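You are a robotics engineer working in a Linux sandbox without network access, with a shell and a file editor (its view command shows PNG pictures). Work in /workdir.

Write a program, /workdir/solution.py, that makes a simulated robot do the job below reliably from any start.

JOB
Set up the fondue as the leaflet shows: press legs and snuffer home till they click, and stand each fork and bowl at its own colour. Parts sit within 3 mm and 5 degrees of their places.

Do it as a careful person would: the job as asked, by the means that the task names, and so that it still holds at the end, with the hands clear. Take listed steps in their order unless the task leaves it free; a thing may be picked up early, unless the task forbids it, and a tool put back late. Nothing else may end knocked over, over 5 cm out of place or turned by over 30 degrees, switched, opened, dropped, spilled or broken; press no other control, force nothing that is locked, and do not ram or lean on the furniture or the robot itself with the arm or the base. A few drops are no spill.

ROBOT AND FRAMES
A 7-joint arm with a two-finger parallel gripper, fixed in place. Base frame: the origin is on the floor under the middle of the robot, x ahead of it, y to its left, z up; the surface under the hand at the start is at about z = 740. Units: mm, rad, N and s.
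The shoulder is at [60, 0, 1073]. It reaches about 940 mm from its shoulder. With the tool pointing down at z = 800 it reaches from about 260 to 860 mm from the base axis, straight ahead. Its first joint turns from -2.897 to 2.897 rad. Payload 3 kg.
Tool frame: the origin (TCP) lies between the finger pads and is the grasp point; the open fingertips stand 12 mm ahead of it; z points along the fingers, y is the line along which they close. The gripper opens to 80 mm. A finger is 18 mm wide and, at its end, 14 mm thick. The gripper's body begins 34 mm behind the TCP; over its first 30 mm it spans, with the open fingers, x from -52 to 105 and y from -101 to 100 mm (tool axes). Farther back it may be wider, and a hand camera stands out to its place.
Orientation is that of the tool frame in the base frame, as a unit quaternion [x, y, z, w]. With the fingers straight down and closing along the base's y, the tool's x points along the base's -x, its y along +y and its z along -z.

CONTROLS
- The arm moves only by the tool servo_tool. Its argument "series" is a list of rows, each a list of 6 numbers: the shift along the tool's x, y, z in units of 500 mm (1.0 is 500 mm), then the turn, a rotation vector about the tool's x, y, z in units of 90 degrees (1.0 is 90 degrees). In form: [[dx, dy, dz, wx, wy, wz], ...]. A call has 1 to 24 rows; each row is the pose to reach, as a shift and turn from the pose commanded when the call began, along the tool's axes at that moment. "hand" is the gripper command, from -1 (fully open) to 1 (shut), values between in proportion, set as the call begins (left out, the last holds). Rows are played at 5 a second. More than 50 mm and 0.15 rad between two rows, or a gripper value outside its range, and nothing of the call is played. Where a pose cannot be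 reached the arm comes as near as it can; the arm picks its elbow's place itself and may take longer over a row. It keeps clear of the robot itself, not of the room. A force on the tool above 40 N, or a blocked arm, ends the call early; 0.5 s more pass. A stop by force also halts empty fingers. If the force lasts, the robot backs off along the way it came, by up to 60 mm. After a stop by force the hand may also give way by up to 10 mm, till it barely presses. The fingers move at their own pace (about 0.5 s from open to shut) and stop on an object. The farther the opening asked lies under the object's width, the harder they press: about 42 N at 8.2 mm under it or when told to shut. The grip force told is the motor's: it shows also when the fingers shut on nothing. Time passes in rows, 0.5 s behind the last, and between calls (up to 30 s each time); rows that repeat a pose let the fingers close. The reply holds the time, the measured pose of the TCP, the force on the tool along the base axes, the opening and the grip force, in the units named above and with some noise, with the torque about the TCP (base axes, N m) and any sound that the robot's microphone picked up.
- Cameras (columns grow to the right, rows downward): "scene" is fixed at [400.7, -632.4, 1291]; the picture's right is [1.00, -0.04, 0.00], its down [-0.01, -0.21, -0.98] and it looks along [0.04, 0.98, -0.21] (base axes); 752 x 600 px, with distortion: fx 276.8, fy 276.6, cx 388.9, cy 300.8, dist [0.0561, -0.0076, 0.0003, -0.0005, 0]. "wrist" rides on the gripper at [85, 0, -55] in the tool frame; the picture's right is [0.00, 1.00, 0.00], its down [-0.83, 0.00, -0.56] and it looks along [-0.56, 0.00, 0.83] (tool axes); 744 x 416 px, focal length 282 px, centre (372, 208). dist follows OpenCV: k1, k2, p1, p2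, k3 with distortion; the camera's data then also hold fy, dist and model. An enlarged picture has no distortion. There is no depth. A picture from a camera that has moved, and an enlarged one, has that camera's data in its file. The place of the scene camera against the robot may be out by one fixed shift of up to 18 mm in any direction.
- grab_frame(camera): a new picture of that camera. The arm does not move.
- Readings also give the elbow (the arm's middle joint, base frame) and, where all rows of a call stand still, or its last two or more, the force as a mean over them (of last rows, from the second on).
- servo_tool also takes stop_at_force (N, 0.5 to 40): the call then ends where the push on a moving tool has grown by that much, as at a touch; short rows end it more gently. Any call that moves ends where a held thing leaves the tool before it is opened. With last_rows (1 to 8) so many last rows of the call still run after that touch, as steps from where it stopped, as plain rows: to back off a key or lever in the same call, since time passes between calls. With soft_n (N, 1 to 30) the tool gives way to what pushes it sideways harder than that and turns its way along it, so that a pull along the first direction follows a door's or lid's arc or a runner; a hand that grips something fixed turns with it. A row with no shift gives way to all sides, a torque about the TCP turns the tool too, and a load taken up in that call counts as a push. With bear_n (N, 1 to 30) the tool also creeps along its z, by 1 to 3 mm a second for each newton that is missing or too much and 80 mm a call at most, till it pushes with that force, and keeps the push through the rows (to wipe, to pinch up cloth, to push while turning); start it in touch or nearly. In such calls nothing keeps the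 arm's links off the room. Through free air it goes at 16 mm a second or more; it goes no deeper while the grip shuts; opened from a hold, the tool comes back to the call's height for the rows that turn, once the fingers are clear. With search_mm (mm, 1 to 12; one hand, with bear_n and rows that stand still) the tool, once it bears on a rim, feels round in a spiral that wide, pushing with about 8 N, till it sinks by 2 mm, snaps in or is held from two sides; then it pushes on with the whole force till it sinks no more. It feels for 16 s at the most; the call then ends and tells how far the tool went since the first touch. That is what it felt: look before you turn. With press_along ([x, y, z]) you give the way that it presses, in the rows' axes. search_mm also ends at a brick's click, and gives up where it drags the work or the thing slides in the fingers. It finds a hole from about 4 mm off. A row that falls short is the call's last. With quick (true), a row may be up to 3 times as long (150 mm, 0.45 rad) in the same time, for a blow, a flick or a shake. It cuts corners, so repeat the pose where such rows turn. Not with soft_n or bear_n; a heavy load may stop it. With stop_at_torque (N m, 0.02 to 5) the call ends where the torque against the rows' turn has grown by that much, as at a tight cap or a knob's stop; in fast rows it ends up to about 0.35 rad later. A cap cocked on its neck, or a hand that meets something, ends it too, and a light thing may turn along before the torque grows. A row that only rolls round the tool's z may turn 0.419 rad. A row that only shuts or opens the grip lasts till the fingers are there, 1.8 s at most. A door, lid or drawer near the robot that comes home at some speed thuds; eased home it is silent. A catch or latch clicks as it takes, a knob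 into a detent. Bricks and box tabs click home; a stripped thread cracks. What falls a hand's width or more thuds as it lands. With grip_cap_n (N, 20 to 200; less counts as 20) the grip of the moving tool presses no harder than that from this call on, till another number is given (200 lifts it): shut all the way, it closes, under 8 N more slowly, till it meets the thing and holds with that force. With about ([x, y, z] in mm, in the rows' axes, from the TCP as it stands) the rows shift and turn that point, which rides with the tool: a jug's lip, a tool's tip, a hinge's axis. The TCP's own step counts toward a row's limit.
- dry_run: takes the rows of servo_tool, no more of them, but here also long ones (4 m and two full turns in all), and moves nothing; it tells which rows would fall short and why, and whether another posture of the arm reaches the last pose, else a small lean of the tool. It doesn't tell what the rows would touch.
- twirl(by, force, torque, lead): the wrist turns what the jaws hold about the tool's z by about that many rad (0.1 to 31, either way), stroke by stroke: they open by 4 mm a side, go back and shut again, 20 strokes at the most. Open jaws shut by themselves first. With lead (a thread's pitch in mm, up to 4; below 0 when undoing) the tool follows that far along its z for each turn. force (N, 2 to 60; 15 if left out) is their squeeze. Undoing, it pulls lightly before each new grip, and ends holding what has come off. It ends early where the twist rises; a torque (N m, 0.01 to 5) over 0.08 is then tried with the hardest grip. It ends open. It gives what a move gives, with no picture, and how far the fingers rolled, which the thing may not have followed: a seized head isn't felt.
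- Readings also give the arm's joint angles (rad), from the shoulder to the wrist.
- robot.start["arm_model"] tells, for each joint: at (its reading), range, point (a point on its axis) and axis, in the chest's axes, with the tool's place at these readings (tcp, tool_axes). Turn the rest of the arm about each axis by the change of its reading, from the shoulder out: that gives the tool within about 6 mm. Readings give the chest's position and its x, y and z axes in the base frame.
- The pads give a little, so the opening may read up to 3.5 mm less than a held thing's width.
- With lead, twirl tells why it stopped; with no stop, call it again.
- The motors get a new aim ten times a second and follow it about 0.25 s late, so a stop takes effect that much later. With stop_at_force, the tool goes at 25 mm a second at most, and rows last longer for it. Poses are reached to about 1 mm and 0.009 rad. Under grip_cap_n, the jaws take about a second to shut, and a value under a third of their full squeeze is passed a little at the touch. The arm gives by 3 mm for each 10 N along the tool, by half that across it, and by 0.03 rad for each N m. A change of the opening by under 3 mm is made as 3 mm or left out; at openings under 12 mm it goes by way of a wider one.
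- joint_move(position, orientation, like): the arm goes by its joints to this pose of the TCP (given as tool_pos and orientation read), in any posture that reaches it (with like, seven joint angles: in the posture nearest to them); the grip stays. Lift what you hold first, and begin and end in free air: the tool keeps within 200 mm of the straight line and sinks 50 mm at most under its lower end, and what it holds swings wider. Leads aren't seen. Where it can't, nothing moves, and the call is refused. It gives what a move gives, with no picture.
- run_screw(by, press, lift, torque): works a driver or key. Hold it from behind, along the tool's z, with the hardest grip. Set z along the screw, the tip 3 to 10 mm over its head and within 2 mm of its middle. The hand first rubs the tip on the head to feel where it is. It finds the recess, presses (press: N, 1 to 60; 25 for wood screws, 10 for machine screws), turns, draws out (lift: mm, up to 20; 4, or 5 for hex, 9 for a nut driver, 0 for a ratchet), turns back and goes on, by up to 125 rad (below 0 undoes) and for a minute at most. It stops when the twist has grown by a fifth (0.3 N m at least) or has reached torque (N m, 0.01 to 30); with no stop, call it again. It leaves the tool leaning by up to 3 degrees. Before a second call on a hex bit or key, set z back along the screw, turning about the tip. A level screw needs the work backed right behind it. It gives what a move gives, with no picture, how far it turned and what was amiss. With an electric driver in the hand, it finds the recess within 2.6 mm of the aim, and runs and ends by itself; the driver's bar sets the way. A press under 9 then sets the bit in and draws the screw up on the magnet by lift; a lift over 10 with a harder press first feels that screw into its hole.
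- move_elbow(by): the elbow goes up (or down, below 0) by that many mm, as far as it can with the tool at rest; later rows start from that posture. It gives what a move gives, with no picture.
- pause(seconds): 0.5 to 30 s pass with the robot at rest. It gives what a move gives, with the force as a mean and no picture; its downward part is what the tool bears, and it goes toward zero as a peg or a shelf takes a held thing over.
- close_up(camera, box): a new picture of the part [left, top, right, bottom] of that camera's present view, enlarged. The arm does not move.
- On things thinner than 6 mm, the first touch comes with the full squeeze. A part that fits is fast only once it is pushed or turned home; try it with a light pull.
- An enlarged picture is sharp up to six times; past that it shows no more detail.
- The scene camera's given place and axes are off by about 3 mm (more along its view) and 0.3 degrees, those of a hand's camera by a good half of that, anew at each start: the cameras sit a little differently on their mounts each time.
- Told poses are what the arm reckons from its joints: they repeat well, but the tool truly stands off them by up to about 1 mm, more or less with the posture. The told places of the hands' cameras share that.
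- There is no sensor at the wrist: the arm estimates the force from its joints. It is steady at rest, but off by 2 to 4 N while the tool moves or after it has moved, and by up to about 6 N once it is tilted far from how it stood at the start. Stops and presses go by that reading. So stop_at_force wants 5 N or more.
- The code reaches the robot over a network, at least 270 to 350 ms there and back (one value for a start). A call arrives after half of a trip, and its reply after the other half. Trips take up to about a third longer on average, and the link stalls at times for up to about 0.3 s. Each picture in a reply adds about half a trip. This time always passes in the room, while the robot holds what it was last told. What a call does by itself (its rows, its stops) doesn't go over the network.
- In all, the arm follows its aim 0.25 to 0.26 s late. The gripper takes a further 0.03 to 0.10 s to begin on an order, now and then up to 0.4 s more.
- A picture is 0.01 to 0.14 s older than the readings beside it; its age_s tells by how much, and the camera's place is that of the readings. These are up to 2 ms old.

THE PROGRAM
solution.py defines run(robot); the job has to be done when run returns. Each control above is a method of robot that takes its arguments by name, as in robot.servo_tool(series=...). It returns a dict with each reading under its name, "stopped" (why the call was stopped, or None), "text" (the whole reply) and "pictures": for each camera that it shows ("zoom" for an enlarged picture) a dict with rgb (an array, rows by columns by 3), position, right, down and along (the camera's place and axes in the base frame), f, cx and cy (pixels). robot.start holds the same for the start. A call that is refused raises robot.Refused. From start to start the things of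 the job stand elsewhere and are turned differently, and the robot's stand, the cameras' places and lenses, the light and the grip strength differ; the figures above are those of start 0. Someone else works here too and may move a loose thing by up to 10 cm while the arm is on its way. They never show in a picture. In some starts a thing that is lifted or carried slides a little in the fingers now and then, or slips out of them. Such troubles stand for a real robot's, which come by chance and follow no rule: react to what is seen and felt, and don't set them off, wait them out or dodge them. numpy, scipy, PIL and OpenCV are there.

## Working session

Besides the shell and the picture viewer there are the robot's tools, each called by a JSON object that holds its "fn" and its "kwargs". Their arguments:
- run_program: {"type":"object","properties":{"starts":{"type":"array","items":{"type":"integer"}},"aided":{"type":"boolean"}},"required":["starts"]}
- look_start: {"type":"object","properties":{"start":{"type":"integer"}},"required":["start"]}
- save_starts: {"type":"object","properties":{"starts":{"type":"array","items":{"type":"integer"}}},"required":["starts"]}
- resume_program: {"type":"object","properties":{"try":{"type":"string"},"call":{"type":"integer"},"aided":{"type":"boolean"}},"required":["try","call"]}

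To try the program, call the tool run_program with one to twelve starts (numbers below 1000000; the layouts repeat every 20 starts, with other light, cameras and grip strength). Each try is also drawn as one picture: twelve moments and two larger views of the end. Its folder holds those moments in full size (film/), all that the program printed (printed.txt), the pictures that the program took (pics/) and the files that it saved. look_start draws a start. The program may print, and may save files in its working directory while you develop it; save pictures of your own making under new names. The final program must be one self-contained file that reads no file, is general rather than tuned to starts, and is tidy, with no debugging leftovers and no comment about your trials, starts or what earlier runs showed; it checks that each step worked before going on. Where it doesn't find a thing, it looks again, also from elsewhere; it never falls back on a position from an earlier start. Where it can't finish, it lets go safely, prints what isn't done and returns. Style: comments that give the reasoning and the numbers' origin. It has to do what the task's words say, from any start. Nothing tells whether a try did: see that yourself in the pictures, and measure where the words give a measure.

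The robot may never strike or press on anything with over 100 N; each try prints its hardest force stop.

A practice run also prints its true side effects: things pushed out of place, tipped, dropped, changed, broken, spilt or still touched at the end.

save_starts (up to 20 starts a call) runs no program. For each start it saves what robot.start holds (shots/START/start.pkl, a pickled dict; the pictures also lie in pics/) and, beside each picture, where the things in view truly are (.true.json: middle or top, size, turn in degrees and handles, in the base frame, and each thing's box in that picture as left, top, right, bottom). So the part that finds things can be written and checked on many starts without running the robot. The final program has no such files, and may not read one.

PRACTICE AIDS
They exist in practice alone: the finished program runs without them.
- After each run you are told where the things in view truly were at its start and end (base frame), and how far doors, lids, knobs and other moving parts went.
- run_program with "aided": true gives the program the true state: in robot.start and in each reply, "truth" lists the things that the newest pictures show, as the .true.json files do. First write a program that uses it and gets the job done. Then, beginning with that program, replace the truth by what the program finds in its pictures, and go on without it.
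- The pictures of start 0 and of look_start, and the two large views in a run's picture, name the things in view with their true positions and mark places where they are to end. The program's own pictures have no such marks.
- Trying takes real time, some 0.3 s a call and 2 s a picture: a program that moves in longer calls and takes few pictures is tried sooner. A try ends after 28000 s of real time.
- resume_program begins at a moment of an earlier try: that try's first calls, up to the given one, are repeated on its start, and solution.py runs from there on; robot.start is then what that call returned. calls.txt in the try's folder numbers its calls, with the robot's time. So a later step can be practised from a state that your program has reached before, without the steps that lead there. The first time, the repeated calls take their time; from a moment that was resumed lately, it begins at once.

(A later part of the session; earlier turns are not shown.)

```bash
cd /workdir; tr() { awk -F'[][ ]' -v a=$2 -v b=$3 '$2>=a && $2<=b' runs/030_start$1/trace.txt | cut -c1-230; echo; }; tr 24 150 206; tr 43 110 135; tr 43 203 222
```

```text
leg 1: stopped in row 4: the held thing left the tool
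[150 542s]    see board v150 (-0.1 0.2 0.2 lean 0.0 yaw -0) score 0.91 moved [0.1 0.2 0.2]
[150 542s]    see leg 3 v150 (-43.4 -43.8 21.6 lean 0.4 yaw -7) score 0.56 moved [ 0.3 -0.3  0.6]
[150 542s]   at seat True off [ 0.6 -0.5  0.6] lean 0.4
[150 542s]   SITS leg 3 True off [ 0.6 -0.5  0.6]
[150 548s] PLAN leg 4 (416.4 99.6 4.5 lean 0.3 yaw -2) 5.6s cost 2.12 grip 0.00 pick (416.1 99.7 68.5 lean 179.7 yaw -70) end (43.8 -43.8 130.0 lean 180.0 yaw -68) n 17
[155 558s]    see leg 4 v155 (417.7 99.0 5.3 lean 0.1 yaw -5) score 0.59 moved [ 0.5 -1.4  0.8]
[159 564s]    see leg 4 v159 (417.4 99.2 4.7 lean 0.1 yaw -5) score 0.64 moved [-0.1  0.3 -0.6]
[160 566s]   took gap 12.9 held [-0.3  0.   0.5]
[162 571s]    held leg 4 v162 shift [-1.1 -0.2  1. ] turn [0.4 0.3 0.1] score 0.68 (417.2 100.8 64.1 lean 0.4 yaw -5) WHOLE
[165 582s]    held leg 4 v165 shift [ 1.1  0.  -0.5] turn [-0.3 -0.8  0.3] score 0.52 (43.7 -41.9 39.9 lean 0.9 yaw -1) 
[165 582s]    see board v165 (-0.3 -0.2 0.0 lean 0.0 yaw -0) score 0.87 moved [-0.3  0.   0. ]
[166 584s]   aligned off [ 0.3  0.1 18.4] lean 0.0
[167 588s]     servo_tool STOP stopped in row 9: the force on the tool changed by as much as was asked; th [] z 832.8 gap 12.8
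[169 591s]    held leg 4 v169 shift [ 0.3  0.1 -0.2] turn [-0.  -0.1 -0.1] score 0.58 (44.5 -43.5 38.6 lean 0.2 yaw -0) 
[169 591s]    see board v169 (0.4 0.0 -0.0 lean 0.0 yaw -0) score 0.87 moved [ 0.3 -0.3 -0. ]
[169 591s]   aligned off [-0.   0.  17.6] lean 0.2
[170 595s]     servo_tool STOP stopped in row 9: the force on the tool changed by as much as was asked; th [] z 832.4 gap 12.8
[172 598s]    held leg 4 v172 shift [ 0.1  0.  -0. ] turn [-0.   0.1 -0.5] score 0.59 (43.9 -44.0 38.8 lean 0.1 yaw 0) 
[172 598s]    see board v172 (-0.0 -0.0 0.0 lean 0.0 yaw 0) score 0.88 moved [-0.  0.  0.]
[173 600s]   aligned off [ 0.4  0.4 17.8] lean 0.1
[174 603s]     servo_tool STOP stopped in row 8: the force on the tool changed by as much as was asked; th [] z 832.5 gap 12.8
[175 605s] MISHAP in put it does not go into its seat
[178 617s]     servo_tool STOP stopped in row 18: the force on the tool changed by as much as was asked; t [] z 826.1 gap 12.8
[182 633s] PLAN leg 4 (418.4 99.6 21.3 lean 0.3 yaw -5) 10.3s cost 2.03 grip 0.00 pick (418.2 99.8 85.3 lean 179.7 yaw -102) end (43.8 -43.8 130.0 lean 180.0 yaw -105) n 17
[185 639s]    see leg 4 v185 (419.3 109.4 11.8 lean 9.9 yaw -7) score 0.56 moved [ 7.5  6.3 -9.5]
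[189 646s]    see leg 4 v189 (418.1 103.3 3.8 lean 2.3 yaw -10) score 0.72 moved [-5.2 -3.5 -8. ]
[191 648s]   took gap 12.1 held [0.4 0.  7.5]
[193 655s]    held leg 4 v193 shift [-1.3 -0.3  0.6] turn [-0.6  3.5 -0.4] score 0.64 (417.3 101.4 57.6 lean 1.3 yaw -10) WHOLE
[196 666s]    held leg 4 v196 shift [ 1.1  0.1 -0.5] turn [ 0.1 -1.1  0.3] score 0.66 (43.6 -46.1 33.4 lean 2.5 yaw -8) 
[196 666s]    see board v196 (0.1 -0.1 0.1 lean 0.0 yaw 0) score 0.88 moved [ 0.  -0.1  0.1]
[198 670s]    held leg 4 v198 shift [ 0.6 -0.  -0.3] turn [ 0.1 -0.4  0.5] score 0.73 (43.6 -44.0 39.4 lean 0.3 yaw -8) 
[198 670s]    see board v198 (-0.4 0.1 -0.1 lean 0.0 yaw 0) score 0.89 moved [-0.2  0.4 -0.1]
[200 673s]   aligned off [ 0.3  0.2 17.4] lean 0.2
[201 676s]     servo_tool STOP stopped in row 10: the force on the tool changed by as much as was asked; t [] z 833.8 gap 12.1
[202 679s]     servo_tool STOP stopped in row 7: the force on the tool changed by as much as was asked; th ['heard: snap'] z 831.8 gap 12.1
[202 679s]   put off [ 0.9  0.4 -0.7]
[206 684s]    see board v206 (-0.2 0.6 -0.2 lean 0.0 yaw 0) score 0.92 moved [ 0.3  0.6 -0.2]
[206 685s]    see leg 4 v206 (44.1 -43.1 21.1 lean 0.9 yaw -11) score 0.74 moved [0.7 0.4 0.1]
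[206 685s]   at seat True off [0.2 0.  0.1] lean 0.9
[206 685s]   SITS leg 4 True off [0.2 0.  0.1]
[206 687s] PLAN ring (253.4 -101.0 11.3 lean 0.2 yaw -0) 1.8s cost 0.72 grip 0.00 pick (315.3 -101.1 21.4 lean 179.8 yaw -90) end (62.0 -0.0 131.0 lean 180.0 yaw -90) n 2

[110 443s]    see board v110 (-0.1 0.0 -0.0 lean 0.0 yaw 0) score 0.90 moved [-0.1  0.1 -0. ]
[110 443s]    see leg 2 v110 (42.9 44.5 21.4 lean 1.1 yaw 1) score 0.77 moved [-0.2  1.2  0.4]
[110 443s]   at seat True off [0.  0.4 0.4] lean 1.1
[110 443s]   SITS leg 2 True off [0.  0.4 0.4]
[110 446s] PLAN leg 3 (372.7 98.4 4.6 lean 0.5 yaw 2) 3.0s cost 1.59 grip 0.00 pick (372.3 98.8 68.6 lean 179.5 yaw 2) end (-43.9 -43.8 155.6 lean 180.0 yaw -0) n 2
[115 453s]    see leg 3 v115 (374.4 99.3 6.6 lean 0.3 yaw -4) score 0.46 moved [ 1.9 -0.6  1.9]
[119 460s]    see leg 3 v119 (374.6 99.2 6.6 lean 0.3 yaw -4) score 0.29 moved [ 0.  -0.2  0.1]
[120 462s]    see leg 3 v120 (374.3 99.2 4.9 lean 0.1 yaw -4) score 0.60 moved [-0.1  0.  -1.6]
[121 464s]   took gap 12.7 held [-0.   0.   1.7]
[123 469s]    held leg 3 v123 shift [-0.2 -0.2  0.8] turn [-0.  -0.5 -0.2] score 0.53 (373.1 99.2 89.7 lean 0.5 yaw -4) WHOLE
[126 480s]    held leg 3 v126 shift [ 0.6 -0.1 -0.1] turn [-0.   1.5  0.2] score 0.42 (-43.3 -43.5 39.0 lean 0.4 yaw 0) 
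[127 483s]    held leg 3 v127 shift [-0.7  0.1  0.1] turn [-0.3 -1.7  0.3] score 0.39 (-45.8 -44.0 39.0 lean 1.3 yaw -0) WHOLE
[127 483s] MISHAP in align it can't be made out in the fingers
[131 499s]     servo_tool STOP stopped in row 3: the force on the tool changed by as much as was asked; th [] z 827.3 gap 12.7
[135 507s] PLAN leg 3 (374.3 99.2 20.5 lean 0.1 yaw -4) 2.4s cost 1.57 grip 0.00 pick (374.5 99.2 84.5 lean 179.9 yaw -27) end (-43.9 -43.8 155.6 lean 180.0 yaw -30) n 2

[203 653s]    see board v203 (-0.2 0.0 -0.1 lean 0.0 yaw 0) score 0.87 moved [-0.2  0.2 -0.1]
[203 653s]    see ring v203 (-0.0 -0.2 97.1 lean 0.2 yaw -0) score 0.66 moved [-0.2 -0.2  0.1]
[203 653s]   at seat True off [-0.2 -0.2  0.1] lean 0.2
[203 653s]   SITS ring True off [-0.2 -0.2  0.1]
[203 654s] PLAN pot (260.6 67.6 4.6 lean 0.0 yaw 0) 0.8s cost 0.94 grip 0.00 pick (260.7 3.7 72.6 lean 177.0 yaw -180) end (-0.0 -64.1 200.1 lean 177.0 yaw 180) n 2
[207 660s]    see pot v207 (260.5 67.8 3.9 lean 0.1 yaw 0) score 0.82 moved [ 0.1  0.2 -0.7]
[210 665s]    see pot v210 (260.5 67.9 3.7 lean 0.1 yaw 0) score 0.87 moved [ 0.   0.1 -0.1]
[211 667s]     servo_tool STOP stopped in row 1: the force on the tool passed its limit at 40 N (the readi [] z 813.9 gap 2.7
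[211 667s] MISHAP in take stopped in row 1: the force on the tool passed its limit at 40 N (the readings are from after the stop)
[214 674s] PLAN pot (260.5 67.9 3.7 lean 0.1 yaw 0) 2.9s cost 1.46 grip 0.62 pick (287.8 10.2 71.8 lean 177.1 yaw -155) end (27.0 -58.1 200.1 lean 177.0 yaw -155) n 2
[217 678s]    see pot v217 (260.7 66.2 3.6 lean 0.1 yaw 0) score 0.82 moved [-1.1 -1.3 -0.1]
[221 684s]    see pot v221 (260.5 66.3 3.8 lean 0.3 yaw 0) score 0.72 moved [-0.   0.2  0.2]
[222 685s]   took gap 3.8 held [0.5 0.  0.2]
```

```bash
cd /workdir; tr() { awk -F'[][ ]' -v a=$2 -v b=$3 '$2>=a && $2<=b' runs/030_start$1/trace.txt | cut -c1-210; echo; }; tr 47 120 137; tr 55 128 145; tr 41 18 40; tr 41 326 372; ls runs/030_start43 | head -5;  ls runs/030_start43 | wc -l
```

```text
[120 459s]    see leg 3 v120 (374.6 99.7 5.5 lean 0.1 yaw -5) score 0.54 moved [ 2.  -0.2  0.9]
[124 466s]    see leg 3 v124 (374.2 100.0 4.9 lean 0.2 yaw -5) score 0.60 moved [-0.1  0.4 -0.6]
[125 468s]   took gap 12.7 held [-0.3  0.   0.4]
[127 475s]    held leg 3 v127 shift [ 0.6 -0.   0.3] turn [-0.3 -0.8 -0. ] score 0.64 (373.9 98.5 89.3 lean 0.9 yaw -5) WHOLE
[130 487s]    held leg 3 v130 shift [ 0.1  0.1 -0.1] turn [-0.1 -0.2  0.2] score 0.44 (-44.9 -43.8 40.3 lean 1.4 yaw -7) 
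[131 490s]    held leg 3 v131 shift [-0.7 -0.2  0.1] turn [ 1.1 -1.3 -0.3] score 0.39 (-47.1 -42.4 40.3 lean 2.9 yaw -7) WHOLE
[131 490s] MISHAP in align it can't be made out in the fingers
[135 511s]     servo_tool STOP stopped in row 3: the force on the tool changed by as much as was asked; th [] z 828.1 gap 12.7

[129 514s]    see leg 3 v129 (376.7 100.7 5.3 lean 0.2 yaw 2) score 0.53 moved [-0.2  0.3 -0.8]
[131 517s]   took gap 12.8 held [ 0.1 -0.   0.8]
[133 521s]    held leg 3 v133 shift [-0.1  0.   0.5] turn [ 0.1 -0.7 -0.7] score 0.62 (376.2 100.6 91.0 lean 0.8 yaw 3) WHOLE
[136 532s]    held leg 3 v136 shift [-0.4  0.1  0.2] turn [0.  0.1 0. ] score 0.41 (-44.9 -44.0 40.0 lean 0.8 yaw 1) 
[137 535s]    held leg 3 v137 shift [ 0.2  0.  -0.1] turn [ 0.2  0.1 -0.3] score 0.36 (-44.7 -43.8 40.2 lean 0.8 yaw 1) WHOLE
[137 535s] MISHAP in align it can't be made out in the fingers
[141 553s]     servo_tool STOP stopped in row 9: the force on the tool changed by as much as was asked; th [] z 810.3 gap 12.8
[145 562s] PLAN leg 3 (376.6 100.4 4.7 lean 0.4 yaw 2) 4.1s cost 1.57 grip 0.00 pick (376.9 100.8 68.7 lean 179.6 yaw 24) end (-43.8 -43.8 155.5 lean 180.0 yaw 22) n 2

[19 154s]    cand pot v19 26.5s (259.8 66.8 3.9 lean 0.1 yaw -0) 0.85 | (259.8 66.7 4.1 lean 0.2 yaw 163) 0.74 | (100.1 4.2 4.0 lean 0.1 yaw 127) 0.41
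[19 168s]    cand ring v19 13.9s (252.9 -100.8 11.6 lean 0.2 yaw 0) 0.62 | (252.9 -100.9 11.5 lean 0.0 yaw 0) 0.62 | (253.2 -124.0 12.7 lean 0.2 yaw -0) 0.23
[19 172s]    cand leg 4 v19 3.8s (416.6 99.1 4.0 lean 0.2 yaw -1) 0.53 | (372.5 39.2 4.0 lean 0.2 yaw 2) 0.52 | (372.6 98.8 4.9 lean 0.2 yaw 0) 0.48
[19 178s]    cand leg 3 v19 5.5s (416.6 99.1 4.0 lean 0.2 yaw -1) 0.53 | (372.5 39.2 4.0 lean 0.2 yaw 2) 0.52 | (372.6 98.8 4.9 lean 0.2 yaw 0) 0.48
[19 182s]    cand leg 2 v19 4.8s (416.6 99.1 4.0 lean 0.2 yaw -1) 0.53 | (372.5 39.2 4.0 lean 0.2 yaw 2) 0.52 | (372.6 98.8 4.9 lean 0.2 yaw 0) 0.48
[19 186s]    cand leg 1 v19 4.0s (416.6 99.1 4.0 lean 0.2 yaw -1) 0.53 | (372.5 39.2 4.0 lean 0.2 yaw 2) 0.52 | (372.6 98.8 4.9 lean 0.2 yaw 0) 0.48
[19 190s]    cand snuffer v19 3.7s (394.8 -45.6 3.7 lean 0.1 yaw 1) 0.64 | (395.0 -45.8 3.7 lean 0.1 yaw 3) 0.63 | (394.7 -45.6 4.2 lean 0.1 yaw 3) 0.59
[19 195s]    cand burner v19 4.8s (395.1 -135.9 3.2 lean 0.3 yaw 2) 0.79 | (394.8 -135.8 3.5 lean 0.1 yaw 2) 0.79 | (394.9 -135.9 3.4 lean 0.1 yaw 1) 0.78
[20 213s]    cand ring v20 9.1s (377.4 -25.6 12.4 lean 0.2 yaw 17) 0.07 | (384.8 -22.4 11.3 lean 0.4 yaw 16) 0.07 | (373.6 -54.5 12.8 lean 0.3 yaw 30) 0.06
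[20 219s]    cand leg 4 v20 5.9s (416.3 39.2 4.3 lean 0.3 yaw 4) 0.55 | (372.4 38.5 5.0 lean 0.2 yaw 1) 0.54 | (376.1 -45.0 5.0 lean 0.3 yaw 2) 0.19
[20 225s]    cand leg 3 v20 6.4s (372.4 38.5 5.0 lean 0.2 yaw 1) 0.54 | (376.1 -45.0 5.0 lean 0.3 yaw 2) 0.19 | (383.3 -57.5 3.6 lean 0.4 yaw 4) 0.13
[20 230s]    cand leg 2 v20 4.1s (376.1 -45.0 5.0 lean 0.3 yaw 2) 0.19 | (465.4 -67.1 3.5 lean 0.1 yaw 2) 0.14 | (383.3 -57.5 3.6 lean 0.4 yaw 4) 0.13
[20 234s]    cand leg 1 v20 4.9s (376.1 -45.0 5.0 lean 0.3 yaw 2) 0.19 | (465.4 -67.1 3.5 lean 0.1 yaw 2) 0.14 | (383.3 -57.5 3.6 lean 0.4 yaw 4) 0.13
[20 240s]    cand snuffer v20 5.0s (394.9 -45.7 4.1 lean 0.1 yaw 3) 0.74 | (395.0 -45.7 3.7 lean 0.2 yaw 1) 0.74 | (395.0 -45.7 3.7 lean 0.2 yaw -2) 0.74
[21 253s]    cand ring v21 8.4s (252.9 -100.9 11.6 lean 0.1 yaw 0) 0.70 | (239.5 -118.9 12.1 lean 0.0 yaw 73) 0.18 | (248.8 -122.9 12.5 lean 0.2 yaw 18) 0.17
[21 257s]    cand leg 2 v21 3.7s (318.1 -37.4 3.8 lean 0.3 yaw -1) 0.18 | (257.4 -57.2 3.8 lean 0.2 yaw 7) 0.12 | (285.1 -94.3 4.2 lean 0.3 yaw 1) 0.12
[21 259s]    cand leg 1 v21 2.2s (318.1 -37.4 3.8 lean 0.3 yaw -1) 0.18 | (257.4 -57.2 3.8 lean 0.2 yaw 7) 0.12 | (285.1 -94.3 4.2 lean 0.3 yaw 1) 0.12
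[22 265s]    cand leg 2 v22 2.9s (416.4 98.5 4.7 lean 0.1 yaw -1) 0.62 | (372.4 98.2 5.5 lean 0.2 yaw -1) 0.61 | (407.4 88.5 4.6 lean 0.5 yaw -2) 0.18
[22 267s]    cand leg 1 v22 1.9s (372.4 98.2 5.5 lean 0.2 yaw -1) 0.61 | (407.5 88.4 4.6 lean 0.4 yaw -2) 0.26 | (354.6 61.3 4.1 lean 0.9 yaw -0) 0.17
[22 267s] SURVEY missing []
[22 270s] PLAN burner (395.1 -135.9 3.2 lean 0.3 yaw 2) 2.6s cost 1.17 grip 0.00 pick (394.9 -135.8 26.2 lean 179.7 yaw -96) end (-0.0 -0.0 80.0 lean 180.0 yaw -98) n 2
[26 277s]    see burner v26 (394.8 -135.8 3.6 lean 0.3 yaw 2) score 0.78 moved [-0.1  0.2  0.3]
[27 280s]     servo_tool STOP stopped in row 3: the force on the tool changed by as much as was asked; th [] z 791.4 gap 73.9
[27 280s] MISHAP in take the fingers met something
[33 289s]    cand burner v33 0.8s (359.9 -117.4 4.2 lean 0.1 yaw 3) 0.78 | (359.9 -117.4 3.9 lean 0.1 yaw -1) 0.77 | (359.8 -117.3 3.8 lean 0.2 yaw -2) 0.76
[36 295s]    see burner v36 (360.1 -117.1 3.7 lean 0.2 yaw 3) score 0.91 moved [ 0.3  0.  -0.5]
[36 296s]    see burner v36 (360.1 -117.2 3.7 lean 0.1 yaw 4) score 0.90 moved [ 0.3  0.  -0.5]
[36 298s] PLAN burner (360.1 -117.2 3.7 lean 0.1 yaw 4) 2.5s cost 1.97 grip 0.00 pick (360.2 -117.2 26.7 lean 179.9 yaw 19) end (-0.0 -0.0 80.0 lean 180.0 yaw 82) n 2
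[39 302s]    see burner v39 (359.8 -117.4 3.9 lean 0.3 yaw 2) score 0.80 moved [-0.4  0.1  0.2]

[326 1000s]    held blue fork v326 shift [-7.9  0.1 -1.7] turn [ 0.7  2.4 -0.3] score 0.73 (-60.9 99.0 78.1 lean 2.4 yaw 75) 
[326 1000s]    see board v326 (-0.0 -0.0 -0.0 lean 0.0 yaw 0) score 0.81 moved [-0. -0. -0.]
[329 1007s]    held blue fork v329 shift [ 0.2  0.1 -0.1] turn [-0.4  0.3 -0.1] score 0.80 (-63.2 99.1 85.1 lean 0.4 yaw 75) 
[329 1007s]    see board v329 (0.1 -0.1 -0.1 lean 0.0 yaw 0) score 0.82 moved [ 0.  -0.1 -0.1]
[334 1021s]   aligned off [-0.2  0.3 65. ] lean 0.3
[336 1037s]     servo_tool STOP stopped in row 6: the force on the tool changed by as much as was asked; th [] z 951.7 gap 10.8
[338 1043s]    held blue fork v338 shift [0.1 0.  0.1] turn [ 0.2  0.7 -0.2] score 0.79 (-62.2 99.2 85.1 lean 1.0 yaw 75) 
[338 1043s]    see board v338 (-0.3 0.2 -0.2 lean 0.0 yaw -0) score 0.84 moved [-0.   0.3 -0.2]
[342 1053s]   aligned off [-0.   0.  65.2] lean 0.6
[344 1074s]     servo_tool STOP stopped in row 6: the force on the tool changed by as much as was asked; th [] z 951.5 gap 10.8
[345 1079s] MISHAP in put it does not go into its seat
[350 1110s]     servo_tool STOP stopped in row 11: the force on the tool changed by as much as was asked; t [] z 764.8 gap 10.8
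[354 1116s] PLAN blue fork (-398.0 71.9 29.2 lean 90.6 yaw -1) 1.8s cost 8.58 grip 0.25 pick (-401.3 -102.1 29.4 lean 159.4 yaw -91) end (-66.2 99.5 261.0 lean 110.0 yaw -15) n 2
[357 1119s]    see blue fork v357 (-396.5 83.2 25.1 lean 90.3 yaw -1) score 0.69 moved [ 9.1  6.9 -4.1]
[361 1124s]    see blue fork v361 (-396.7 83.3 24.7 lean 90.2 yaw -1) score 0.62 moved [-0.1  0.2 -0.4]
[363 1127s]   took gap 10.8 held [ 0.2  0.  -0.3]
[365 1134s]    held blue fork v365 shift [-0.6  0.2  0.7] turn [-0.5 -0.3  0.2] score 0.66 (-396.4 83.1 260.7 lean 90.6 yaw -1) WHOLE
[367 1141s]    held blue fork v367 shift [ 0.5  0.  -0.3] turn [ 0.3 -0.1 -0. ] score 0.76 (-66.1 99.3 87.4 lean 0.5 yaw 75) 
[367 1142s]    see board v367 (-0.1 -0.4 0.4 lean 0.0 yaw -0) score 0.82 moved [-0.3 -0.2  0.4]
[368 1144s]   aligned off [-0.1 -0.3 64.6] lean 0.5
[370 1156s]     servo_tool STOP stopped in row 12: the force on the tool changed by as much as was asked; t [] z 933.6 gap 10.8
[370 1156s]   put off [ 0.  -0.7 -0.4]

calls.txt
extra.pkl
film
film.png
log.pkl
180
```

```bash
cd /workdir; cat src/b_vision.py; cat dev/hook.py | head -150
```

```text
# ---------------------------------------------------------------------------------------------
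# Seeing
# ---------------------------------------------------------------------------------------------

# Hue (degrees, from and to) and least saturation of the paints. The gaps leave room for a colour
# cast; the wooden table and board lie between red and yellow.
PAINTS = {"red": (-25, 14, 0.42), "yellow": (36, 66, 0.55), "green": (57, 170, 0.18),
          "blue": (185, 240, 0.25), "purple": (255, 345, 0.22)}


def finger_corners(gap, side):
    """Tool-frame corners of a finger's tip and of its shank, measured in side views."""
    def ring(z, half, *faces):
        return [(x, side * (gap / 2 + y), z) for x in (-half, half) for y in faces]
    return (ring(11.5, 9, 0, 14) + ring(-6, 9, 0, 14),
            ring(-6, 9, 7, 14) + ring(-22, 10.5, 13, 26) + ring(-36, 10.5, 13, 26))


def camera_pose(picture):
    axes = np.c_[picture["right"], picture["down"], picture["along"]]
    return pose(picture["position"], squared_up(axes))


class View:
    """One picture with its camera. `tool` is where the tool was when it was taken."""

    def __init__(self, picture, told_mount, mount, gap):
        self.tool = camera_pose(picture) @ inv(told_mount)
        self.f = picture["f"]
        self.centre = np.array([picture["cx"], picture["cy"]]) - 0.5  # as an array index
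        self.image = cv2.GaussianBlur(np.asarray(picture["rgb"], np.float32), (0, 0), 0.8)
        self.size = np.array(self.image.shape[1::-1])
        self.cache = {}
        self.remount(mount)
        self.open = np.ones(self.image.shape[:2], np.uint8)
        self.open[:2], self.open[-2:], self.open[:, :2], self.open[:, -2:] = 0, 0, 0, 0
        for side in (-1, 1):
            for corners in finger_corners(gap, side):
                self.cover(carried(self.tool, corners))

    def cover(self, corners):
        """Takes a convex body, with a narrow border, out of the part of the picture that counts."""
        if self.depth(corners).min() > 10:
            hull = cv2.convexHull(self.pixels(corners).astype(np.int32))
            cv2.fillConvexPoly(self.open, hull, 0)
            cv2.polylines(self.open, [hull], True, 0, int(self.f / 70))

    def without(self, things):
        """The view with these things covered, so that they can't be taken for something else.
        The board's top stays, since a part may lie on it."""
        view = copy(self)
        view.open, view.cache = self.open.copy(), {}
        for thing in things:
            for chunk in thing.shape.chunks:
                if np.ptp(chunk[:, 0]) < 200:
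                    view.cover(carried(thing.pose, chunk))
        return view

    def overlapping(self, things, points):
        """Those of the things that share some of the picture with the points."""
        at = self.pixels(points)
        boxes = [self.pixels(thing.hull) for thing in things]
        return [thing for thing, box in zip(things, boxes)
                if (box.min(0) < at.max(0) + 20).all() and (box.max(0) > at.min(0) - 20).all()]

    def remount(self, mount):
        self.camera = self.tool @ mount
        self.eye = self.camera[:3, 3]

    def depth(self, points):
        return np.maximum((points - self.eye) @ self.camera[:3, 2], 1.0)

    def pixels(self, points, moves=np.eye(4)):
        v = carried(inv(self.camera) @ moves, points)
        return self.centre + self.f * v[..., :2] / np.maximum(v[..., 2:], 1.0)

    def index(self, pixels):
        whole = np.clip(np.rint(pixels), 0, self.size - 1).astype(np.int32)
        return whole[..., 1], whole[..., 0]

    def shows(self, points):
        """Whether the points are in the picture and not behind a finger."""
        return self.open[self.index(self.pixels(points))] > 0

    def normals(self, points, steps):
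        along = unit(self.pixels(points + 0.1 * steps) - self.pixels(points))
        return np.stack([along[..., 1], -along[..., 0]], -1)

    def painted(self, colour):
        """How strongly each pixel shows this colour; 0 where it can't be of it."""
        if colour not in self.cache:
            hue, saturation, value = cv2.split(cv2.cvtColor(self.image / 255, cv2.COLOR_RGB2HSV))
            if colour in PAINTS:
                first, last, least = PAINTS[colour]
                paint = saturation * ((hue - first) % 360 < last - first) * (saturation > least)
            elif colour == "dark":
                paint = (1 - value) * (saturation < 0.45) * (value < 0.52)
            else:
                paint = value * (saturation < 0.38) * (value > 0.35)
            self.cache[colour] = paint * self.open
        return self.cache[colour]

    def edge_field(self, width):
        """Per pixel the doubled direction of the colour gradient, with a length that nears 1 at
        any clear edge. So an outline scores by how much of it lies on edges of its own direction,
        not by their contrast. `width` (pixels) is how far off an edge still counts."""
        level = int(np.clip(np.round(2 * np.log2(max(width, 1))), 0, 7))
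        if level not in self.cache:
            blur = 2 ** (level / 2)
            image = cv2.GaussianBlur(self.image, (0, 0), 0.45 * blur) if level else self.image
            gx, gy = (cv2.Sobel(image, -1, *d) * (blur ** 0.7 / 8) for d in ((1, 0), (0, 1)))
            xx, yy, xy = (gx * gx).sum(2), (gy * gy).sum(2), (gx * gy).sum(2)
            # A gradient of 5 grey levels per pixel, well above the grain, counts half.
            self.cache[level] = (np.dstack([xx - yy, 2 * xy])
                                 * (self.open / (xx + yy + 25))[..., None]).astype(np.float32)
        return self.cache[level]

    def edges_near(self, pixels, normals, reach):
        """The sub-pixel place of the best edge within reach along each normal, and if found."""
        steps = np.arange(-np.ceil(reach.max()) - 1, np.ceil(reach.max()) + 1.1, 0.5)
        at = (pixels[:, None] + steps[:, None] * normals[:, None]).astype(np.float32)
        profile = cv2.remap(self.image, at[..., 0], at[..., 1], cv2.INTER_LINEAR,
                            borderMode=cv2.BORDER_REPLICATE)
        slope, steps = norm(profile[:, 2:] - profile[:, :-2], axis=2), steps[1:-1]
        peak = (slope[:, 1:-1] >= slope[:, :-2]) & (slope[:, 1:-1] > slope[:, 2:])
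        off = steps[1:-1] / reach[:, None]
        merit = np.sqrt(slope[:, 1:-1]) * np.exp(-off ** 2) * peak * (abs(off) < 1.1)
        k, i = merit.argmax(1) + 1, np.arange(len(pixels))
        a, b, c = slope[i, k - 1], slope[i, k], slope[i, k + 1]
        shift = steps[k] + 0.25 * (a - c) / np.minimum(a - 2 * b + c, -1e-6)
        return pixels + shift[:, None] * normals, (merit.max(1) > 0) & (b > 3)


def scores(view, shape, T, moves, slack, others=(), most=240):
    """How well the shape matches at T moved by each of the moves: about 0 for no match, 0.5 to
    0.9 for a true one. Edges may be off by slack (mm). What is out of sight lowers it a little."""
    points, steps = shape.outline(T, view, others, most)
    if len(points) < 8:
        return np.zeros(len(moves))
    points = carried(T, points)
    n = view.normals(points, steps @ T[:3, :3].T)
    doubled = np.c_[n[:, 0] ** 2 - n[:, 1] ** 2, 2 * n[:, 0] * n[:, 1]].astype(np.float32)
    field = view.edge_field(slack * view.f / np.median(view.depth(points)))
    at = view.index(view.pixels(points, moves))
    # The ends of a long thin part weigh more than its flanks, which match any straight edge.
    weights = 1 / (1 + 0.9 * doubled @ doubled.mean(0))
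    weights /= weights.mean()
    score = (np.einsum("kmc,mc->k", field[at], doubled * weights[:, None])
             / np.maximum(view.open[at] @ weights + 4, 0.45 * min(len(points), 160)))
    if shape.colour:
        paint, spots = view.painted(shape.colour), carried(T, shape.spots)
        at = view.index(view.pixels(spots[in_sight(spots, view.eye, others)], moves))
        share = ((paint[at] > 0).sum(1) + 0.5) / (view.open[at].sum(1) + 0.5)
        score *= np.interp(share, (0, 0.5), (shape.pale, 1))
        if len(shape.halo):
            strength = paint[at].sum(1) / np.maximum((paint[at] > 0).sum(1), 1)
            at = view.index(view.pixels(carried(T, shape.halo), moves))
            alike = (paint[at] > 0.85 * strength[:, None]).sum(1) / (view.open[at].sum(1) + 1)
            score *= np.interp(alike, (0.07, 0.4), (1, 0.3))
    return score


def score(view, shape, T, others=()):
    return scores(view, shape, T, np.eye(4)[None], 0.3, others, 1500)[0]


def grid(reach, step):
    """Level shifts."""
    a = np.arange(-np.ceil(reach / step), np.ceil(reach / step) + 0.5) * step
    return np.array([(x, y, 0) for x in a for y in a])


def sweep(view, shape, postures, centre, reach, step, count):
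    """The best distinct matches within reach of centre; postures are poses over the origin.
    The outline changes little over a tile of 60 mm, so it is worked out once for each tile."""
    tile, found = grid(30, step), []
    for offset in grid(max(reach - 30, 0), 60):
        for posture in postures:
            T = shifted(posture, offset + (centre[0], centre[1], 0))
            mask, spots = ((view.painted(shape.colour), shape.spots) if shape.colour
                           else (view.open, [shape.probe]))
            shown = mask[view.index(view.pixels(carried(T, spots) + tile[:, None]))] > 0
            shifts = tile[(shown.mean(1) > 0.25) & (norm(tile + offset, axis=1) < reach)]
            if len(shifts):
                values = scores(view, shape, T, stacked(shifts), step, most=130)
                for _ in range(3):
                    k = values.argmax()
                    found.append((values[k], shifted(T, shifts[k])))
                    values[norm(shifts - shifts[k], axis=1) < 10] = -1
    best = []
    for value, T in sorted(found, key=lambda f: -f[0]):
        if len(best) < count and value > 0.15 and all(
                norm(carried(T, shape.middle) - carried(B, shape.middle)) > 10
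                or T[:3, 2] @ B[:3, 2] < 0.9 for B in best):
            best.append(T)
    return best


def slides(view, shape, T, others):
    """The three best guesses at a held part that was at T, but may have slid along the pads, by up
    to their length and half as much again, and pitched between them."""
    shifts = np.array([(x, 0, z) for x in np.arange(-21, 22, 1.5) for z in np.arange(-6, 31, 1.5)])
    moves, found = stacked(shifts @ view.tool[:3, :3].T), []
    for pitch in np.arange(-16, 17, 2) * DEG:
        pitched = view.tool @ pose(axes=turn((0, pitch, 0))) @ inv(view.tool) @ T
        values = scores(view, shape, pitched, moves, 1, others) - 0.003 * norm(shifts, axis=1)
        found.append((values.max() - 0.2 * abs(pitch), moves[values.argmax()] @ pitched))
    return [T for _, T in sorted(found, key=lambda f: -f[0])[:3]]


def match(views, shape, T, spread, others, frame):
    """The pose near T that matches the views best. spread is how far it may plausibly be off:
    three shifts and three turns in `frame`. Poses are scattered that widely, then ever more
    closely round the best so far; a plain fit would settle on the first shadow or highlight."""
    spread, random, x = np.array(spread, float), np.random.default_rng(0), np.zeros((1, 6))
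    hull = carried(inv(frame) @ T, shape.hull[::5])

    def moves(x):
        return frame @ stacked(x[:, :3] * spread[:3], x[:, 3:] * spread[3:]) @ inv(frame)

    stray = max(norm(carried(inv(frame) @ move @ frame, hull) - hull, axis=1).mean()
                for move in moves(np.eye(6)))
    for width in (1.2, 0.6, 0.3, 0.15, 0.08):
        x = np.vstack([x, *(x + width * random.normal(size=(1800 // len(x), *x.shape)))])
        values = np.mean([scores(view, shape, T, moves(x), 0.4 * width * stray, others)
                          for view in views], 0) - 0.003 * (x ** 2).sum(1)
        best = []
        for _ in range(12):
            best.append(x[values.argmax()])
            values[norm(x - best[-1], axis=1) < 1.2 * width] = -np.inf
        x = np.array(best)
    return fit(views, shape, moves(x[:1])[0] @ T, spread, others, frame, (0.8, 0.5))


def fit(views, shape, T, spread, others, frame, reaches):
    """Least-squares pose of the shape on the edges within each of the reaches (mm) in turn."""
    spread, inside, x = np.array(spread, float), inv(frame) @ T, np.zeros(6)

    def placed(x):
        return frame @ pose(x[:3] * spread[:3], turn(x[3:] * spread[3:])) @ inside

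    def misses(x):
        return np.concatenate([((view.pixels(carried(placed(x), p)) - e) * n).sum(1) / blur
                               for view, p, e, n, blur in pairs])

    for reach in reaches:
        now, pairs = placed(x), []
        for view in views:
            points, steps = shape.outline(now, view, others)
            seen = view.shows(carried(now, points))
            if seen.sum() >= 8:
                points, world = points[seen], carried(now, points[seen])
                n = view.normals(world, steps[seen] @ now[:3, :3].T)
                scale = view.f / view.depth(world)
                edge, ok = view.edges_near(view.pixels(world), n, np.maximum(reach * scale, 1.5))
                # An edge is good to 0.3 pixels, and the model to 0.1 mm.
                pairs.append((view, points[ok], edge[ok], n[ok], np.hypot(0.3, 0.1 * scale[ok])))
        if sum(len(pair[1]) for pair in pairs) < 8:
            break
        for _ in range(4):
            r = misses(x)
            J = np.array([(misses(x + 1e-3 * d) - r) / 1e-3 for d in np.eye(6)]).T
            # Strays count little, and neighbours err alike: some 40 points are independent.
            w = min(1, 40 / len(r)) / (1 + (r / max(2, 2.5 * np.median(abs(r)))) ** 2)
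            x = x - np.linalg.solve(J.T @ (J * w[:, None]) + np.eye(6), J.T @ (r * w) + x)
    return placed(x)


# ======================= DEV HOOK (never part of the final program) =======================
import pickle as _pk, time as _tm, functools as _ft, traceback as _tb
class _Log(list):
    def append2(s,x):
        with open('extra.pkl','ab') as f: _pk.dump(x,f)
    def append(s,x):
        if len(s)>1:
            with open('log.pkl','ab') as f:
                for y in s: _pk.dump(y,f)
            s.clear()
        list.append(s,x)
_T0=_tm.time(); _S={'n':0,'job':None,'views':0,'truth':{}, 'log':_Log()}
def _b(T):
    j=_S['job']
    if T is None: return 'None'
    B=j.board.pose if j.board.pose is not None else np.eye(4); L=inv(B)@T
    return '(%.1f %.1f %.1f lean %.1f yaw %.0f)'%(*L[:3,3],lean(L)/DEG,bearing(L[:3,0])/DEG)
_print=print
def print(*a,**k):
    with open('trace.txt','a') as f: _print(*a,file=f)
def _p(*a): print('[%d %.0fs]'%(_S['n'],_tm.time()-_T0),*a)
class _Rec:
    def __init__(s,r): s.r=r; s.start=r.start; s.Refused=r.Refused; _S['log'].append(('start',{},s.slim(r.start)))
    def slim(s,d):
        d=dict(d)
        if 'pictures' in d: d['pictures']={k:dict(v,rgb=cv2.imencode('.png',np.asarray(v['rgb']))[1]) for k,v in d['pictures'].items() if k!='scene'}
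        return d
    def __getattr__(s,k):
        def f(**kw):
            _S['n']+=1
            try: d=getattr(s.r,k)(**kw)
            except s.Refused as e:
                _S['log'].append((k,kw,{})); _p('   REFUSED',k,e,{a:np.round(b,2).tolist() for a,b in kw.items() if a in('position','like')},'from',_S['job'].arm.joints); raise
            _S['log'].append((k,kw,s.slim(d)))
            if d.get('truth'): _S['truth']=d['truth']
            heard=[l for l in d['text'].split('\n') if l.startswith('heard')]
            if d.get('stopped') or heard: _p('   ',k,'STOP',(d.get('stopped') or '')[:75],heard,'z',d['tool_pos'][2],'gap',d['finger_gap'])
            return d
        return f
def _wrap(cls,name,after=None,before=None):
    g=getattr(cls,name) if cls else globals()[name]
    @_ft.wraps(g)
    def f(*a,**k):
        if before: before(*a,**k)
        t=_tm.time()
        try: r=g(*a,**k)
        except Mishap as m:
            if not getattr(m,'told',0): _p('MISHAP in',name,m); m.told=1
            raise
        if after: after(r,_tm.time()-t,*a,**k)
        return r
    if cls: setattr(cls,name,f)
    else: globals()[name]=f
def _draw(view,shape,T,others=(),col=(255,0,255)):
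    if not hasattr(view,'dbg'): return
    P,_=shape.outline(T,view,others,400); P=carried(T,P)
    if len(P):
        for u in view.pixels(P)[view.shows(P)]: cv2.circle(view.dbg,(int(u[0]*16),int(u[1]*16)),12,col,-1,cv2.LINE_AA,4)
    cv2.imwrite('ov%03d.jpg'%view.n,view.dbg[::-1,::-1])
def _view(r,t,arm,*a,**k):
    r.n=_S['n']; r.dbg=np.clip(r.image[:,:,::-1],0,255).astype(np.uint8).copy(); cv2.imwrite('ov%03d.jpg'%r.n,r.dbg[::-1,::-1])
def _refined(r,t,sc,views,thing,T,spread,shape=None,*a,**k):
    if _S.get('quiet'): return
    _p('   see',thing.name,'v%d'%getattr(views[-1],'n',-1),_b(r[0]),'score %.2f'%r[1],'moved',(r[0][:3,3]-T[:3,3]).round(1)); _draw(views[-1],shape or thing.shape,r[0],sc.things(thing))
def _cand(r,t,sc,view,part,*a):
    _S['quiet']=0; _p('   cand',part.name,'v%d %.1fs'%(view.n,t),' | '.join('%s %.2f'%(_b(T),v) for T,v in r[:3]))
    if r: _draw(view,part.shape,r[0][0])
def _held(r,t,job,view,part,*a):
    D=job.held@inv(_S['h0']); _p('   held',part.name,'v%d'%view.n,'shift',D[:3,3].round(1),'turn',(turn_vector(D[:3,:3])/DEG).round(1),'score %.2f'%r,_b(part.pose),'WHOLE' if a else ''); _draw(view,part.shape,view.tool@job.held,col=(0,255,0)); _S['log'].append2(('held',view.n,part.name,_S['h0'],job.held))
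def _plan(r,t,job,part,*a,**k):
    if not r.grip: return _p('PLAN',part.name,_b(part.pose),'NONE %.1fs'%t)
    _p('PLAN',part.name,_b(part.pose),'%.1fs cost %.2f grip %.2f'%(t,r.cost,r.grip.cost),'pick',_b(part.pose@r.tool),'end',_b(r.way[-1]),'n',len(r.way))
_wrap(Arm,'view',_view); _wrap(Scene,'refined',_refined); _wrap(Scene,'candidates',_cand,lambda *a:_S.update(quiet=1))
_wrap(Job,'see_held',_held,lambda job,*a:_S.update(h0=job.held.copy())); _wrap(Job,'plan',_plan)
_wrap(Job,'__init__',before=lambda j,r:_S.update(job=j))
_wrap(Job,'study_board',lambda r,t,j:_p('BOARD',j.board.pose[:3,3].round(1),'%.2f'%(bearing(j.board.pose[:3,0])/DEG),'mount',(inv(j.arm.told_mount)@j.arm.mount)[:3,3].round(2),turn_vector((inv(j.arm.told_mount)@j.arm.mount)[:3,:3]).round(4),[p.name for p in j.scene.parts[8:]]))
_wrap(Job,'survey',lambda r,t,j:_p('SURVEY missing',[p.name for p in j.scene.parts if p.pose is None]))
_wrap(Job,'take',lambda r,t,j,p,*a:_p('  took gap',j.arm.gap,'held',(j.held@a[0].tool)[:3,3].round(1)))
_wrap(Job,'align',lambda r,t,j,p,*a:_p('  aligned off',((j.arm.tool@j.held)[:3,3]-j.scene.seat(p)[:3,3]).round(1),'lean %.1f'%(lean(j.arm.tool@j.held)/DEG)))
_wrap(Job,'put',lambda r,t,j,p,*a:_p('  put off',((j.arm.tool@j.held)[:3,3]-j.scene.seat(p)[:3,3]).round(1)))
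_wrap(Job,'check',lambda r,t,j,p,*a:_p('  SITS',p.name,r,'off',(p.middle-carried(j.scene.seat(p),p.shape.middle)).round(1) if p.pose is not None else None))
_wrap(Job,'righting_plan',lambda r,t,j,p:_p('PLANR',p.name,_b(p.pose),'%.1fs cost %.2f'%(t,r.cost),_b(r.pick)))
_wrap(Job,'seen_at_seat',lambda r,t,j,p,v:_p('  at seat',r,'off',(p.middle-carried(j.scene.seat(p),p.shape.middle)).round(1),'lean %.1f'%(lean(p.pose)/DEG),*(('tip',(p.pose[:3,3]-j.scene.seat(p)[:3,3]).round(1),'top in tool',carried(inv(j.arm.tool)@p.pose,UP*201).round(1),'tcp-tip %.1f'%((j.arm.tool[:3,3]-p.pose[:3,3])@unit(j.arm.tool[:3,1]*(1,1,0)))) if p in j.scene.forks else ())))
_wrap(Arm,'reaches',lambda r,t,a,w:r or _p('   DRY',_S['log'][-1][2]['text']))
_wrap(Arm,'jump',lambda r,t,a,T,q:_p('   jump err',abs(a.joints-q).max().round(2)))
_wrap(Job,'followed_pad',lambda r,t,j,p:_p('  PAD',None if r is None else (r@j.arm.tool[:3,1]).round(),'gap',j.arm.gap))
_wrap(Job,'centre_fork',lambda r,t,j,p,pl:_p('  centred',(p.pose[:3,3]-j.scene.seat(p)[:3,3]).round(1),'lean',(j.arm.tool[:3,:3].T@p.pose[:3,2]/DEG).round(2)[:2],'%.2f'%(lean(p.pose)/DEG),'tool lean %.2f'%(180-lean(j.arm.tool)/DEG),'offset %.0f'%(np.arcsin(pl.tool[0,1])/DEG),'trim %.2f'%(j.trim/DEG)))
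_wrap(Job,'replan',lambda r,t,j,p,pl:_p('REPLAN',p.name,_b(r.place),_b(r.way[-1]),'n',len(r.way)))
for _n in ('lift','balance','tip_over','bring','let_go','ascend','relay','look_at','go','find','hunt'): _wrap(Job,_n)
_run=run
def _resume(robot):
    import base64
    st=_pk.loads(base64.b64decode(RESUME['start'])); st['pictures']={k:dict(v,rgb=np.zeros((416,744,3),np.uint8)) for k,v in st['pictures'].items()}
    now=robot.start; rec=_Rec(robot); rec.start=st; _S['log'][0]=('start',{},rec.slim(st))
    j=Job(rec); j.arm.read(dict(now,stopped=None)); j.arm.aim=j.arm.tool; j.arm.clicks=0
    j.board.pose=np.array(RESUME['B']); j.arm.mount=np.array(RESUME['mount'])
    _p('BOARD',j.board.pose[:3,3].round(1),'%.2f'%(bearing(j.board.pose[:3,0])/DEG),'mount',(inv(j.arm.told_mount)@j.arm.mount)[:3,3].round(2),turn_vector((inv(j.arm.told_mount)@j.arm.mount)[:3,:3]).round(4))
    j.scene.parts=make_parts(j.board,list(zip(FORK_COLOURS,TUBES)),list(zip(BOWL_COLOURS,COASTERS)))
    for p in j.scene.parts[:RESUME['done']]: p.pose=j.scene.seat(p); p.done=True; p.untouched=False
    if RESUME.get('survey',1): j.survey()
    if 'SCRIPT' in globals(): SCRIPT(j)
    else: j.finish()
def run(robot):
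    try:
        if globals().get('RESUME'): _resume(robot)
        elif globals().get('ONLY_SURVEY'):
            j=Job(_Rec(robot)); j.find_board(); j.study_board(); j.survey()
        else: _run(_Rec(robot))
    except Exception: print(_tb.format_exc())
    finally:
        _S['log'].append(('end',{},{})); _S['log'].append(('end',{},{})); _S['log'].append(('end',{},{})); import resource; _p('END cpu %.0f mem %.0f'%(_tm.process_time(),resource.getrusage(0).ru_maxrss/1000))
```

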